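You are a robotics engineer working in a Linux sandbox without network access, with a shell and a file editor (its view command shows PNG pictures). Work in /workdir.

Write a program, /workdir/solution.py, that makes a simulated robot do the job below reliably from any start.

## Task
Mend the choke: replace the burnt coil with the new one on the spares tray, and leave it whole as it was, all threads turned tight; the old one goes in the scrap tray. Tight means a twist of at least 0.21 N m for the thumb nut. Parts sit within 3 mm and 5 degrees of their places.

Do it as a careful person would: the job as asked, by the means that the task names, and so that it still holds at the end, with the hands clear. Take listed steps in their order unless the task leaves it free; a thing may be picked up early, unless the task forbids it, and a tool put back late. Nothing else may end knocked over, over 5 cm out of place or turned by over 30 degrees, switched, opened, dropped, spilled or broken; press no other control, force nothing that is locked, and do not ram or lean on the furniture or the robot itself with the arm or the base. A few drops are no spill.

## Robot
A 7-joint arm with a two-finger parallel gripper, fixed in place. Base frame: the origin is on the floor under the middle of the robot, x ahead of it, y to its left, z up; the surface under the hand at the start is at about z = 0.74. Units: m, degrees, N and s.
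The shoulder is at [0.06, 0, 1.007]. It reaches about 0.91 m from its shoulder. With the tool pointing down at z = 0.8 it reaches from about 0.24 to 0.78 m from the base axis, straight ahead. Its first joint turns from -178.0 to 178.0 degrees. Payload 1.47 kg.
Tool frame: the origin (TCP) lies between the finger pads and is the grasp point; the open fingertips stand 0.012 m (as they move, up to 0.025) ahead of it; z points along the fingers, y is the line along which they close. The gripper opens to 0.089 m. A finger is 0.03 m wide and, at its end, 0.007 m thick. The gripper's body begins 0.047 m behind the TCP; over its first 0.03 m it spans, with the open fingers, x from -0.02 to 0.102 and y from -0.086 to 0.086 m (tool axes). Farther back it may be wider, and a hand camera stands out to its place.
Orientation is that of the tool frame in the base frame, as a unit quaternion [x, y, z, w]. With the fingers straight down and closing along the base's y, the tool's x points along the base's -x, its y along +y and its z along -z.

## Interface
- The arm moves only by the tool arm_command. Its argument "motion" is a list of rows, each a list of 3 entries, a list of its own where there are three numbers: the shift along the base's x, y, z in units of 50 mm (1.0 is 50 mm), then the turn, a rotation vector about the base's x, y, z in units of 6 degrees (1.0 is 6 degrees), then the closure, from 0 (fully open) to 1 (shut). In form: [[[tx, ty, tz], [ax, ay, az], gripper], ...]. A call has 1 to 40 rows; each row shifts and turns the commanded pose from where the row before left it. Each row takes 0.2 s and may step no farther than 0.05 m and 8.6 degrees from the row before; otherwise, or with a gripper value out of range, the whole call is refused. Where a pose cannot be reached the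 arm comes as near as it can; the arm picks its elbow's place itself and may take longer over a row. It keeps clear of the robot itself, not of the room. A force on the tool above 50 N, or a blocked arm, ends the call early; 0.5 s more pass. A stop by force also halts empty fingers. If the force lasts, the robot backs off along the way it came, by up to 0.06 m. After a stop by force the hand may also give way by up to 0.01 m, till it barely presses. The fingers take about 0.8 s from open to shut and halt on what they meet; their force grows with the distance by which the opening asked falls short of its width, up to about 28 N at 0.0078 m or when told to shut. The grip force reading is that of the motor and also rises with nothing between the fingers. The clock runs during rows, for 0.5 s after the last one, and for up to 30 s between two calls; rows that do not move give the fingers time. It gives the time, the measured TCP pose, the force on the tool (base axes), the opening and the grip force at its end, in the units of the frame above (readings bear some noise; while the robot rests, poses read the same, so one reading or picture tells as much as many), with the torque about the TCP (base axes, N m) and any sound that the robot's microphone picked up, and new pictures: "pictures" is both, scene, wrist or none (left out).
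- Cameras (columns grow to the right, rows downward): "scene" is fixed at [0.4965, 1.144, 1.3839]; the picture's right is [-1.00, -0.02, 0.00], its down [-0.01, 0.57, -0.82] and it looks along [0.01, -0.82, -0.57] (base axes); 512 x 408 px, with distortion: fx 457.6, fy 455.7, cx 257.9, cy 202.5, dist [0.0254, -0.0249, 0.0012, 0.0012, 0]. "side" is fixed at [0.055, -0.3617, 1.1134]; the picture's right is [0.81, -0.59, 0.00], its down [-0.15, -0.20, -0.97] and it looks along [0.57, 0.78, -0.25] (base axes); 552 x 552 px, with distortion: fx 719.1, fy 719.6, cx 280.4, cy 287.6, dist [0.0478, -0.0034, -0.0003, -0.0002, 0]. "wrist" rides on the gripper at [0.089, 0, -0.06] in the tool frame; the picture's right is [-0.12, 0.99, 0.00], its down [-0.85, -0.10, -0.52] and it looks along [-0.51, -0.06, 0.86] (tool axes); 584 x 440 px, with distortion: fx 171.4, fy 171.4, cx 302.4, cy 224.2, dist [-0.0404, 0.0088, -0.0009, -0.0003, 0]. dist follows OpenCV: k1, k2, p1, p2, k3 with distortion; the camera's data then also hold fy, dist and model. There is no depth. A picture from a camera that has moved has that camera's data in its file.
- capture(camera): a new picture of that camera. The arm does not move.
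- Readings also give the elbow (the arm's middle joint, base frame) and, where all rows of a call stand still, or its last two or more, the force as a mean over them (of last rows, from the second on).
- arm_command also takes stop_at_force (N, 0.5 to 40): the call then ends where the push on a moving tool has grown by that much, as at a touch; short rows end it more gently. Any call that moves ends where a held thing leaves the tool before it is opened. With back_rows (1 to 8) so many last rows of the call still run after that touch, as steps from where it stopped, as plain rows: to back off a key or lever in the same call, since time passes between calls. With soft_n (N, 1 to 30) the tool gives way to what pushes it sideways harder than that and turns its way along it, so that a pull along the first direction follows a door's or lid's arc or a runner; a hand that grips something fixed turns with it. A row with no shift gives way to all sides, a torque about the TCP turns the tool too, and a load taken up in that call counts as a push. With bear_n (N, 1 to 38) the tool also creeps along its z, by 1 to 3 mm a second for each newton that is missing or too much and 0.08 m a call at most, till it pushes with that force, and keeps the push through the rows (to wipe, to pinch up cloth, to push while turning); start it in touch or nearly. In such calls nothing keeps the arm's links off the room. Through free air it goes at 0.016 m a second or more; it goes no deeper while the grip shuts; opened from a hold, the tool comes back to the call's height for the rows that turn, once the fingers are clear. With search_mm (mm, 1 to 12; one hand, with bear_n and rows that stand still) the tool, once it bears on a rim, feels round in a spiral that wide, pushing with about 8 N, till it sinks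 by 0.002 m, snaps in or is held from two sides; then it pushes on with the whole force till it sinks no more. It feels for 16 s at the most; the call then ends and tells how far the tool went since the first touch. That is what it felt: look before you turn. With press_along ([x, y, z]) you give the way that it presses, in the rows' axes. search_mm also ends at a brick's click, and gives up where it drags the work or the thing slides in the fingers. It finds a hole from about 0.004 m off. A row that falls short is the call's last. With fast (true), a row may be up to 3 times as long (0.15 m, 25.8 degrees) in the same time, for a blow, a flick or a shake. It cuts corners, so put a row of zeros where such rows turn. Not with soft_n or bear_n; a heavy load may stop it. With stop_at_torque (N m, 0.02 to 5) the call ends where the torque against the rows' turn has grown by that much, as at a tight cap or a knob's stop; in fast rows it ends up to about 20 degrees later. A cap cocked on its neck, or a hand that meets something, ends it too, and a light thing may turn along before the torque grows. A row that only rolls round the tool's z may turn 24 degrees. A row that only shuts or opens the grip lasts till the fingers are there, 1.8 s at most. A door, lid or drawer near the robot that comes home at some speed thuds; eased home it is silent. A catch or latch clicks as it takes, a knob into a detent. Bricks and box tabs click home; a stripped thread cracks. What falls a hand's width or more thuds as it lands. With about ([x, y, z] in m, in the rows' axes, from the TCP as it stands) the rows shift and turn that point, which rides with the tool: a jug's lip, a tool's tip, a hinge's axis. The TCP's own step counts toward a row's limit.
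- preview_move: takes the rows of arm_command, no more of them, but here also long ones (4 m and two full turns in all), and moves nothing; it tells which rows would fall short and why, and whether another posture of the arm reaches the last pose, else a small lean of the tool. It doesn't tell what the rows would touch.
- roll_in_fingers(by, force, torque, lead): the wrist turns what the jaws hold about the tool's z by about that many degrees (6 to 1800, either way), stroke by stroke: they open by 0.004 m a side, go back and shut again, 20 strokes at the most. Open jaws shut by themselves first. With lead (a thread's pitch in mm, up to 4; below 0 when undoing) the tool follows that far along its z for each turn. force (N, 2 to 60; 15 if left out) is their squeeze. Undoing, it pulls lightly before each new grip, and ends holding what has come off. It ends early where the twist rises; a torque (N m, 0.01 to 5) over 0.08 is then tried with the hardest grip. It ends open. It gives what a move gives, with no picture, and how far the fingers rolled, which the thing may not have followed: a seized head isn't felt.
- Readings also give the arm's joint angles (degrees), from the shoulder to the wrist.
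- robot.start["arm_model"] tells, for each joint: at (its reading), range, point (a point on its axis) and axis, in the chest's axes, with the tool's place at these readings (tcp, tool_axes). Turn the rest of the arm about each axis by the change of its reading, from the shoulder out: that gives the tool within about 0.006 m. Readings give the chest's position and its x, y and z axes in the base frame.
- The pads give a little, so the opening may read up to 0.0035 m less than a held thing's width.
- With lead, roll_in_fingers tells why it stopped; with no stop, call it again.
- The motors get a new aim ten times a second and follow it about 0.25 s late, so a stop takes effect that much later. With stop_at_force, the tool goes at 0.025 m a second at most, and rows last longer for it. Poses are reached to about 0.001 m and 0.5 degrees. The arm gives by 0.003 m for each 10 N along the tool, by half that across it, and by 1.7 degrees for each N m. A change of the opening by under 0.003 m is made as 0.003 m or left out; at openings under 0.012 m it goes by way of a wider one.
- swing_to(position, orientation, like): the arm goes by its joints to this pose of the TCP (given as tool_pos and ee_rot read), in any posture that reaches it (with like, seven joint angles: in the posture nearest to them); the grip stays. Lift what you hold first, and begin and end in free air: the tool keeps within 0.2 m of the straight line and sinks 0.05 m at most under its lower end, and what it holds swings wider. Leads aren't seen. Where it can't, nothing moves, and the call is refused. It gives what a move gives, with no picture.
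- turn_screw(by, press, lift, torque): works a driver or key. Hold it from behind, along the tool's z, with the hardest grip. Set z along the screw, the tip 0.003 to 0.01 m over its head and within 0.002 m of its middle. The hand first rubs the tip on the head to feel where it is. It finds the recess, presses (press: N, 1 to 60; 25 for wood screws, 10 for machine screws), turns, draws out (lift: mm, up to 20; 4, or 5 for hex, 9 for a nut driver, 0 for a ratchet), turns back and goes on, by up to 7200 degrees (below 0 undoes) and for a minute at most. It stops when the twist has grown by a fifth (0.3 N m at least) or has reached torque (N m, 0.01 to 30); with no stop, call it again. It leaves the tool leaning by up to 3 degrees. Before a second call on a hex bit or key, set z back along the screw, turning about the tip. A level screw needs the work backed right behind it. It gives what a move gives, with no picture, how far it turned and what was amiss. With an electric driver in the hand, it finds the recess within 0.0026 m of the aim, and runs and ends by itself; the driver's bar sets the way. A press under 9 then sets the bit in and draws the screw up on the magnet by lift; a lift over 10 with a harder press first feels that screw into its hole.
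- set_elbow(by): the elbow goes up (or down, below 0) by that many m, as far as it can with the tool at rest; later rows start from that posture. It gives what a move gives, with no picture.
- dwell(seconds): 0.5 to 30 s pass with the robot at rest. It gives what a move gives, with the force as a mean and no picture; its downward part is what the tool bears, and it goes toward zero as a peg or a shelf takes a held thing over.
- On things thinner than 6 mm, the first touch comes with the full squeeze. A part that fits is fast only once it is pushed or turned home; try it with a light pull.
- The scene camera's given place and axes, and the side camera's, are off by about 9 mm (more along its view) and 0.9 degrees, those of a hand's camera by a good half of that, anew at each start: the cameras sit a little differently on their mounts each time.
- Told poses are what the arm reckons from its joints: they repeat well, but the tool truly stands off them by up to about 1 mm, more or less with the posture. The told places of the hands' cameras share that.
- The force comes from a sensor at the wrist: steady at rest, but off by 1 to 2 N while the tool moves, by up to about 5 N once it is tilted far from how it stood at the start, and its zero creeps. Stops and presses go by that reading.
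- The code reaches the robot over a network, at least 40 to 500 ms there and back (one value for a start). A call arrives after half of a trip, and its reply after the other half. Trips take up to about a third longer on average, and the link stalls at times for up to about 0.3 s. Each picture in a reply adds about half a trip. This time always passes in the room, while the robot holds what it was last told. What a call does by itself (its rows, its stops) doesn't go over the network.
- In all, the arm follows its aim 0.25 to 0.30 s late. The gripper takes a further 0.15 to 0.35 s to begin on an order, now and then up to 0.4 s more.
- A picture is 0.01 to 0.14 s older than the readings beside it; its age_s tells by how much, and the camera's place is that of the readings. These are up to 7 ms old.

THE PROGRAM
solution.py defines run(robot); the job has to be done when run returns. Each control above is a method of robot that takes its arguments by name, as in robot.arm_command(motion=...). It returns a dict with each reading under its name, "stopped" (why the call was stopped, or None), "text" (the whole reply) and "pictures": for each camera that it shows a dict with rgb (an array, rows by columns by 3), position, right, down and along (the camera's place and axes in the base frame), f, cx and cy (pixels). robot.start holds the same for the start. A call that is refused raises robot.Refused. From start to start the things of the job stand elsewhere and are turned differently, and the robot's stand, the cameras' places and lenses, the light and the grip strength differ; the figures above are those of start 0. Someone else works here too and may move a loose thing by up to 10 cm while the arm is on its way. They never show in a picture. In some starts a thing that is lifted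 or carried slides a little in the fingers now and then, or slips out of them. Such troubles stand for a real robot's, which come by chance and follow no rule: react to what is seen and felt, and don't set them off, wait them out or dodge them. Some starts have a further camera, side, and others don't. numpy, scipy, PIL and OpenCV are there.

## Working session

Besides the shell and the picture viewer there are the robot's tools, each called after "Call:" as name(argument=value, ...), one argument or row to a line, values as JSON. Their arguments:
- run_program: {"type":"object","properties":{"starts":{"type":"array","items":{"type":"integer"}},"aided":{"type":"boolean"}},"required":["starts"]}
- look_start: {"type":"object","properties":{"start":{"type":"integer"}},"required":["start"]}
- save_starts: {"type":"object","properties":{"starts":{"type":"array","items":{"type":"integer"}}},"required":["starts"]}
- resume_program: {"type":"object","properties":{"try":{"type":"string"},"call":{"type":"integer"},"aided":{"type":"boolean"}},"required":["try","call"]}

Start 0 reads:
clock: 0.0
tool_pos: [0.3889, 0.1619, 1.0965]
ee_rot: [0.001, 1.0, -0.002, -0.001]
wrist_force: [-0.2, 0.0, 0.0]
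moment: [0.01, -0.03, 0.0]
grip_width: 0.0888
gripper_force: 0.0
joint angles: [72.8, -27.6, -35.2, 116.2, -15.5, 87.2, -138.3]
elbow: [0.06, -0.1018, 1.287]
chest position: [-0.0001, 0.0002, 1.0069]
chest axes: [[1.0, -0.0002, 0.0], [0.0002, 1.0, 0.0], [0.0, 0.0, 1.0]]
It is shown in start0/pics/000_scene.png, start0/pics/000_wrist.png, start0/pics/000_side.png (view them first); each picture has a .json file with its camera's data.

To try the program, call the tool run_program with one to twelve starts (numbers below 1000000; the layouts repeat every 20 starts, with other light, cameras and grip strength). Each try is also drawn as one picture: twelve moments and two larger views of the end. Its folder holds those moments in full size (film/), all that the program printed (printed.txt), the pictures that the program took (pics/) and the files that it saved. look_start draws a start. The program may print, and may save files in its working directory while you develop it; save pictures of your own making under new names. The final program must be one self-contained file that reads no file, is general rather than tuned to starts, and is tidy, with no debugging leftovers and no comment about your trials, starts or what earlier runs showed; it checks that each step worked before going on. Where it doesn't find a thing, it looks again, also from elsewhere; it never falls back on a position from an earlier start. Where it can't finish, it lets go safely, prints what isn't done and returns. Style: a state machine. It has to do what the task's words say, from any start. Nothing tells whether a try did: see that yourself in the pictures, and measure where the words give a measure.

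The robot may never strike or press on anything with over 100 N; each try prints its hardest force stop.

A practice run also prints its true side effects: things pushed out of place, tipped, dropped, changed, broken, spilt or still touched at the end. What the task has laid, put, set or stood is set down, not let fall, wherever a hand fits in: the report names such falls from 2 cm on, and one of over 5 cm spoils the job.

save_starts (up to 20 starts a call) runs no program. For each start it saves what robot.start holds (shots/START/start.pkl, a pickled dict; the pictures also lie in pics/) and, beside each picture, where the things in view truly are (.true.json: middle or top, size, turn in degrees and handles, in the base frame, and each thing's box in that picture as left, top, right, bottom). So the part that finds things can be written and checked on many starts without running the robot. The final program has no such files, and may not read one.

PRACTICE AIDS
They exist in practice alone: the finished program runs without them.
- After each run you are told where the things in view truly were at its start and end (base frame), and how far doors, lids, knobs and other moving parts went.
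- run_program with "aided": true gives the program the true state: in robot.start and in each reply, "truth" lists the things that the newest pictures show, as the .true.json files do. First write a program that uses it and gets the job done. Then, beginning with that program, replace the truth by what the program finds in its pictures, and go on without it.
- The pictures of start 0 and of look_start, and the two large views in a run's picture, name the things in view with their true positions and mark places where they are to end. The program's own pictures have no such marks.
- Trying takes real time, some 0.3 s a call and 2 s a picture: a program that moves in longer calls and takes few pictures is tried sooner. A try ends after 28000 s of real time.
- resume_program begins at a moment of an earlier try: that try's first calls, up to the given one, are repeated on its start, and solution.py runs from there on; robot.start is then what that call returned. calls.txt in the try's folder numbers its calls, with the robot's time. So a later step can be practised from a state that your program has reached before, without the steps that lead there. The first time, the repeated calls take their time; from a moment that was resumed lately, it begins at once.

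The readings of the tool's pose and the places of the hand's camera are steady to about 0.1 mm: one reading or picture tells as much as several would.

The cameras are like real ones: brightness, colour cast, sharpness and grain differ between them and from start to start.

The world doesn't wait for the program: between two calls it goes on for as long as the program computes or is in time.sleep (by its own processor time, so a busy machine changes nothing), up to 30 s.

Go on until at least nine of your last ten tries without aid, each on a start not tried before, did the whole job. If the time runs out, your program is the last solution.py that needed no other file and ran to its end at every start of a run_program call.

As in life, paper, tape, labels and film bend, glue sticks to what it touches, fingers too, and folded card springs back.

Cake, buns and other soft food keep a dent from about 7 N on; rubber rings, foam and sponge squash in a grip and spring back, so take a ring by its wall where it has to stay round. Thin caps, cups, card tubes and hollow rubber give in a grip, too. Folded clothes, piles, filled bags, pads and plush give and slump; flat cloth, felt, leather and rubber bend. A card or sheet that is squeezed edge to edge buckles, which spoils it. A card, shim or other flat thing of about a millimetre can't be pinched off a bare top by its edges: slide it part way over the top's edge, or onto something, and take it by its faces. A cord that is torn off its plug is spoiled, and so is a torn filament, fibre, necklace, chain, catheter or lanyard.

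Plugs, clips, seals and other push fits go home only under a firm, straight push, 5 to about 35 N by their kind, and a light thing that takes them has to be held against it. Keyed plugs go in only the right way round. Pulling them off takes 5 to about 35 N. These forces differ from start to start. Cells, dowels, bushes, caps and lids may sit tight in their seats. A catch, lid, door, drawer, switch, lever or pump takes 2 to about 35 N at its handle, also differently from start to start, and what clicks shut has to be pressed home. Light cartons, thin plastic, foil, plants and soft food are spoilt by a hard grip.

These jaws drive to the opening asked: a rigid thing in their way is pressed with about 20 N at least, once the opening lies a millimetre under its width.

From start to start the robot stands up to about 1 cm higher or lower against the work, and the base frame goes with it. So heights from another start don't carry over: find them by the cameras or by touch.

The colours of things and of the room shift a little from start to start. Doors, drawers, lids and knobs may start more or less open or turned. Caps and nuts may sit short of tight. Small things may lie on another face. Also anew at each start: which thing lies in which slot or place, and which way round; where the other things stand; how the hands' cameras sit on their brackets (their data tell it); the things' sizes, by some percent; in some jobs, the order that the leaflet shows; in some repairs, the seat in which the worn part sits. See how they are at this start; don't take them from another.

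```bash
cd /workdir; ls -laR . | head -50; cat start0/pics/*.json; nproc; python3 -c "import cv2,scipy,numpy,sys;print(cv2.__version__,scipy.__version__,numpy.__version__,sys.version)"
```

```text
.:
total 16
drwxr-xr-x  4 agent agent 4096 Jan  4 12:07 .
drwxr-xr-x 22 root  root  4096 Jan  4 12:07 ..
drwxr-xr-x  2 agent agent 4096 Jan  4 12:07 pics
drwxr-xr-x  3 agent agent 4096 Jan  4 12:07 start0

./pics:
total 8
drwxr-xr-x 2 agent agent 4096 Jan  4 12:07 .
drwxr-xr-x 4 agent agent 4096 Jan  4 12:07 ..

./start0:
total 12
drwxr-xr-x 3 agent agent 4096 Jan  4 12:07 .
drwxr-xr-x 4 agent agent 4096 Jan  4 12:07 ..
drwxr-xr-x 2 agent agent 4096 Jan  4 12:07 pics

./start0/pics:
total 1044
drwxr-xr-x 2 agent agent   4096 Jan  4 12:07 .
drwxr-xr-x 3 agent agent   4096 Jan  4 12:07 ..
-rw-r--r-- 1 agent agent    272 Jan  1  1970 000_scene.json
-rw-r--r-- 1 agent agent 281867 Jan  1  1970 000_scene.png
-rw-r--r-- 1 agent agent    278 Jan  1  1970 000_side.json
-rw-r--r-- 1 agent agent 396544 Jan  1  1970 000_side.png
-rw-r--r-- 1 agent agent    278 Jan  1  1970 000_wrist.json
-rw-r--r-- 1 agent agent 364809 Jan  1  1970 000_wrist.png
{"position": [0.4965, 1.144, 1.3839], "right": [-0.9999, -0.0158, 0.0], "down": [-0.009, 0.5686, -0.8226], "along": [0.013, -0.8225, -0.5687], "f": 457.6, "cx": 257.9, "cy": 202.5, "fy": 455.7, "dist": [0.0254, -0.0249, 0.0012, 0.0012, 0], "model": "radial", "age_s": 0.1}{"position": [0.055, -0.3617, 1.1134], "right": [0.8073, -0.5902, 0.0], "down": [-0.1489, -0.2037, -0.9676], "along": [0.5711, 0.7812, -0.2523], "f": 719.1, "cx": 280.4, "cy": 287.6, "fy": 719.6, "dist": [0.0478, -0.0034, -0.0003, -0.0002, 0], "model": "radial", "age_s": 0.068}{"position": [0.2989, 0.1623, 1.1564], "right": [0.122, 0.9925, -0.0033], "down": [0.851, -0.1029, 0.5149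], "along": [0.5107, -0.0656, -0.8573], "f": 171.4, "cx": 302.4, "cy": 224.2, "fy": 171.4, "dist": [-0.0404, 0.0088, -0.0009, -0.0003, 0], "model": "radial", "age_s": 0.042}2
4.12.0 1.16.1 2.3.5 3.13.15 (main, Aug  5 2026, 12:25:43) [GCC 15.3.0]
```

View /workdir/start0/pics/000_scene.png

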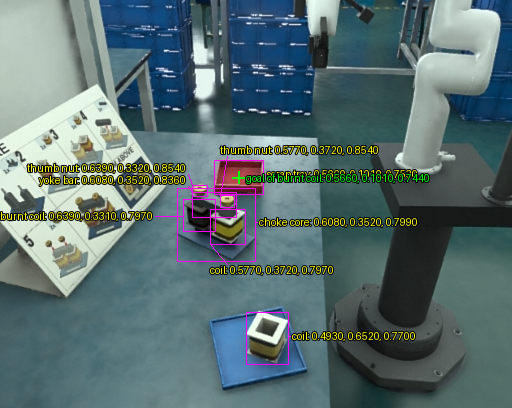

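View /workdir/start0/pics/000_wrist.png

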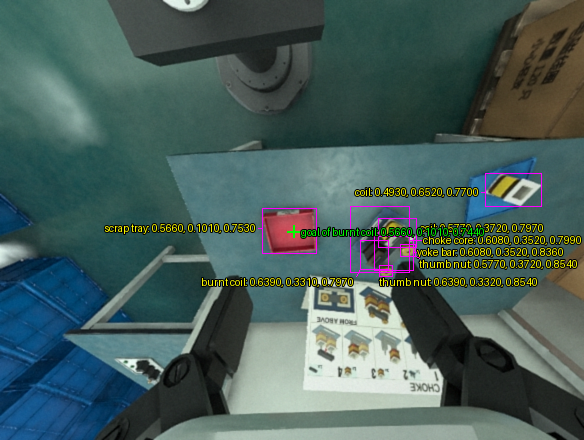

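View /workdir/start0/pics/000_side.png

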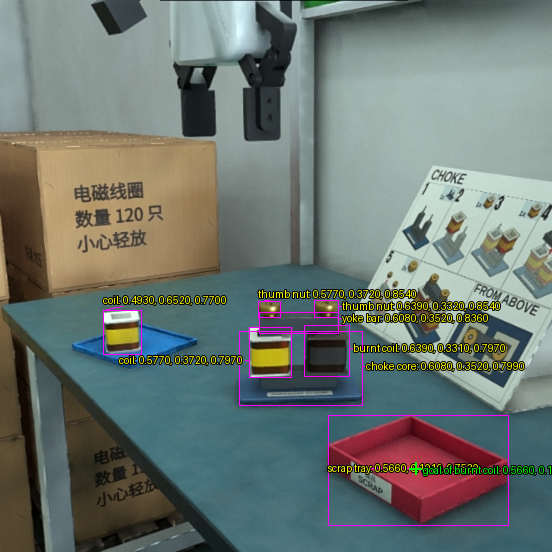

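Call:
save_starts(
  starts=[0,1,2,3,4,5,6,7,8,9,10,11,12,13,14,15,16,17,18,19],
)

```text
shots/0: start.pkl, pics/000_scene.true.json, pics/000_wrist.true.json, pics/000_side.true.json
shots/1: start.pkl, pics/000_scene.true.json, pics/000_wrist.true.json, pics/000_side.true.json
shots/2: start.pkl, pics/000_scene.true.json, pics/000_wrist.true.json, pics/000_side.true.json
shots/3: start.pkl, pics/000_scene.true.json, pics/000_wrist.true.json, pics/000_side.true.json
shots/4: start.pkl, pics/000_scene.true.json, pics/000_wrist.true.json, pics/000_side.true.json
shots/5: start.pkl, pics/000_scene.true.json, pics/000_wrist.true.json, pics/000_side.true.json
shots/6: start.pkl, pics/000_scene.true.json, pics/000_wrist.true.json, pics/000_side.true.json
shots/7: start.pkl, pics/000_scene.true.json, pics/000_wrist.true.json, pics/000_side.true.json
shots/8: start.pkl, pics/000_scene.true.json, pics/000_wrist.true.json, pics/000_side.true.json
shots/9: start.pkl, pics/000_scene.true.json, pics/000_wrist.true.json, pics/000_side.true.json
shots/10: start.pkl, pics/000_scene.true.json, pics/000_wrist.true.json, pics/000_side.true.json
shots/11: start.pkl, pics/000_scene.true.json, pics/000_wrist.true.json, pics/000_side.true.json
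shots/12: start.pkl, pics/000_scene.true.json, pics/000_wrist.true.json, pics/000_side.true.json
shots/13: start.pkl, pics/000_scene.true.json, pics/000_wrist.true.json, pics/000_side.true.json
shots/14: start.pkl, pics/000_scene.true.json, pics/000_wrist.true.json, pics/000_side.true.json
shots/15: start.pkl, pics/000_scene.true.json, pics/000_wrist.true.json, pics/000_side.true.json
shots/16: start.pkl, pics/000_scene.true.json, pics/000_wrist.true.json, pics/000_side.true.json
shots/17: start.pkl, pics/000_scene.true.json, pics/000_wrist.true.json, pics/000_side.true.json
shots/18: start.pkl, pics/000_scene.true.json, pics/000_wrist.true.json, pics/000_side.true.json
shots/19: start.pkl, pics/000_scene.true.json, pics/000_wrist.true.json, pics/000_side.true.json
```

```bash
cd /workdir; ls shots/0 shots/0/pics; cat shots/0/pics/000_scene.true.json; echo; python3 -c "
import pickle
d=pickle.load(open('shots/0/start.pkl','rb'))
for k,v in d.items():
    if k=='pictures':
        for c,p in v.items(): print(c,{a:(b if a!='rgb' else b.shape) for a,b in p.items()})
    else: print(k,v)
"
```

```text
shots/0:
pics
start.pkl

shots/0/pics:
000_scene.json
000_scene.png
000_scene.true.json
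000_side.json
000_side.png
000_side.true.json
000_wrist.json
000_wrist.png
000_wrist.true.json
{"time_s": 0.0, "things": [{"name": "choke core", "centre": [0.608, 0.352, 0.799], "size": [0.158, 0.088, 0.118], "yaw": -33.0, "tilt": 0, "foot_top_z": [0.74, 0.858], "box": [177, 188, 255, 261]}, {"name": "coil", "centre": [0.577, 0.372, 0.797], "size": [0.053, 0.053, 0.051], "yaw": -33.0, "tilt": 1, "foot_top_z": [0.771, 0.823], "box": [210, 209, 245, 244]}, {"name": "coil", "centre": [0.493, 0.652, 0.77], "size": [0.053, 0.053, 0.051], "yaw": 68.0, "tilt": 0, "foot_top_z": [0.745, 0.795], "box": [246, 312, 288, 364]}, {"name": "yoke bar", "centre": [0.608, 0.352, 0.836], "size": [0.101, 0.027, 0.019], "yaw": -33.0, "tilt": 0, "foot_top_z": [0.827, 0.846], "box": [192, 192, 236, 217]}, {"name": "thumb nut", "centre": [0.577, 0.372, 0.854], "size": [0.029, 0.028, 0.016], "yaw": -33.0, "tilt": 0, "foot_top_z": [0.846, 0.862], "box": [220, 195, 234, 207]}, {"name": "thumb nut", "centre": [0.639, 0.332, 0.854], "size": [0.029, 0.028, 0.016], "yaw": -33.0, "tilt": 0, "foot_top_z": [0.846, 0.862], "box": [192, 185, 207, 196]}, {"name": "burnt coil", "centre": [0.639, 0.331, 0.797], "size": [0.053, 0.053, 0.051], "yaw": -33.0, "tilt": 1, "foot_top_z": [0.771, 0.823], "box": [183, 199, 215, 231]}, {"name": "scrap tray", "top": [0.566, 0.101, 0.744], "size": [0.122, 0.112], "yaw": -90.0}, {"name": "scrap tray", "centre": [0.566, 0.101, 0.753], "size": [0.133, 0.124, 0.026], "yaw": -90.0, "tilt": 0, "foot_top_z": [0.74, 0.766], "box": [214, 160, 263, 194]}]}
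stopped None
text clock: 0.0
tool_pos: [0.3889, 0.1619, 1.0965]
ee_rot: [0.001, 1.0, -0.002, -0.001]
wrist_force: [-0.2, 0.0, 0.0]
moment: [0.01, -0.03, 0.0]
grip_width: 0.0888
gripper_force: 0.0
joint angles: [72.8, -27.6, -35.2, 116.2, -15.5, 87.2, -138.3]
elbow: [0.06, -0.1018, 1.287]
chest position: [-0.0001, 0.0002, 1.0069]
chest axes: [[1.0, -0.0002, 0.0], [0.0002, 1.0, 0.0], [0.0, 0.0, 1.0]]
clock 0.0
tool_pos [0.3889, 0.1619, 1.0965]
ee_rot [0.001, 1.0, -0.002, -0.001]
wrist_force [-0.2, 0.0, 0.0]
moment [0.01, -0.03, 0.0]
grip_width 0.0888
gripper_force 0.0
joint angles [72.8, -27.6, -35.2, 116.2, -15.5, 87.2, -138.3]
elbow [0.06, -0.1018, 1.287]
chest position [-0.0001, 0.0002, 1.0069]
chest axes [[1.0, -0.0002, 0.0], [0.0002, 1.0, 0.0], [0.0, 0.0, 1.0]]
scene {'position': array([0.4965, 1.144 , 1.3839]), 'right': array([-0.9999, -0.0158,  0.    ]), 'down': array([-0.009 ,  0.5686, -0.8226]), 'along': array([ 0.013 , -0.8225, -0.5687]), 'f': 457.6, 'cx': 257.9, 'cy': 202.5, 'fy': 455.7, 'dist': array([ 0.0254, -0.0249,  0.0012,  0.0012,  0.    ]), 'model': 'radial', 'age_s': 0.1, 'rgb': (408, 512, 3)}
wrist {'position': array([0.2989, 0.1623, 1.1564]), 'right': array([ 0.122 ,  0.9925, -0.0033]), 'down': array([ 0.851 , -0.1029,  0.5149]), 'along': array([ 0.5107, -0.0656, -0.8573]), 'f': 171.4, 'cx': 302.4, 'cy': 224.2, 'fy': 171.4, 'dist': array([-0.0404,  0.0088, -0.0009, -0.0003,  0.    ]), 'model': 'radial', 'age_s': 0.042, 'rgb': (440, 584, 3)}
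side {'position': array([ 0.055 , -0.3617,  1.1134]), 'right': array([ 0.8073, -0.5902,  0.    ]), 'down': array([-0.1489, -0.2037, -0.9676]), 'along': array([ 0.5711,  0.7812, -0.2523]), 'f': 719.1, 'cx': 280.4, 'cy': 287.6, 'fy': 719.6, 'dist': array([ 0.0478, -0.0034, -0.0003, -0.0002,  0.    ]), 'model': 'radial', 'age_s': 0.068, 'rgb': (552, 552, 3)}
arm_model {'at': [72.82, -27.56, -35.2, 116.16, -15.53, 87.23, -138.32], 'range': [[-175.0, 175.0], [-116.0, 118.0], [-175.0, 175.0], [-3.0, 181.0], [-175.0, 175.0], [-95.0, 178.0], [-175.0, 175.0]], 'point': [[0.06, 0.0, 0.0], [0.06, 0.0, 0.0], [0.02, -0.1295, 0.2598], [0.0601, -0.1021, 0.2796], [0.3324, 0.1121, 0.3365], [0.3324, 0.1121, 0.3365], [0.3891, 0.1623, 0.2393]], 'axis': [[0.0, 0.0, 1.0], [-0.9554, 0.2954, 0.0], [-0.1367, -0.442, 0.8865], [-0.6297, 0.7296, 0.2667], [0.7466, 0.6632, -0.0516], [-0.6641, 0.7476, -0.0008], [-0.0019, -0.0028, -1.0]], 'slides': [False, False, False, False, False, False, False], 'tcp': [0.3888, 0.1619, 0.0895], 'tool_axes': [[-1.0, 0.0011, 0.0019], [0.0011, 1.0, -0.0028], [-0.0019, -0.0028, -1.0]]}
```

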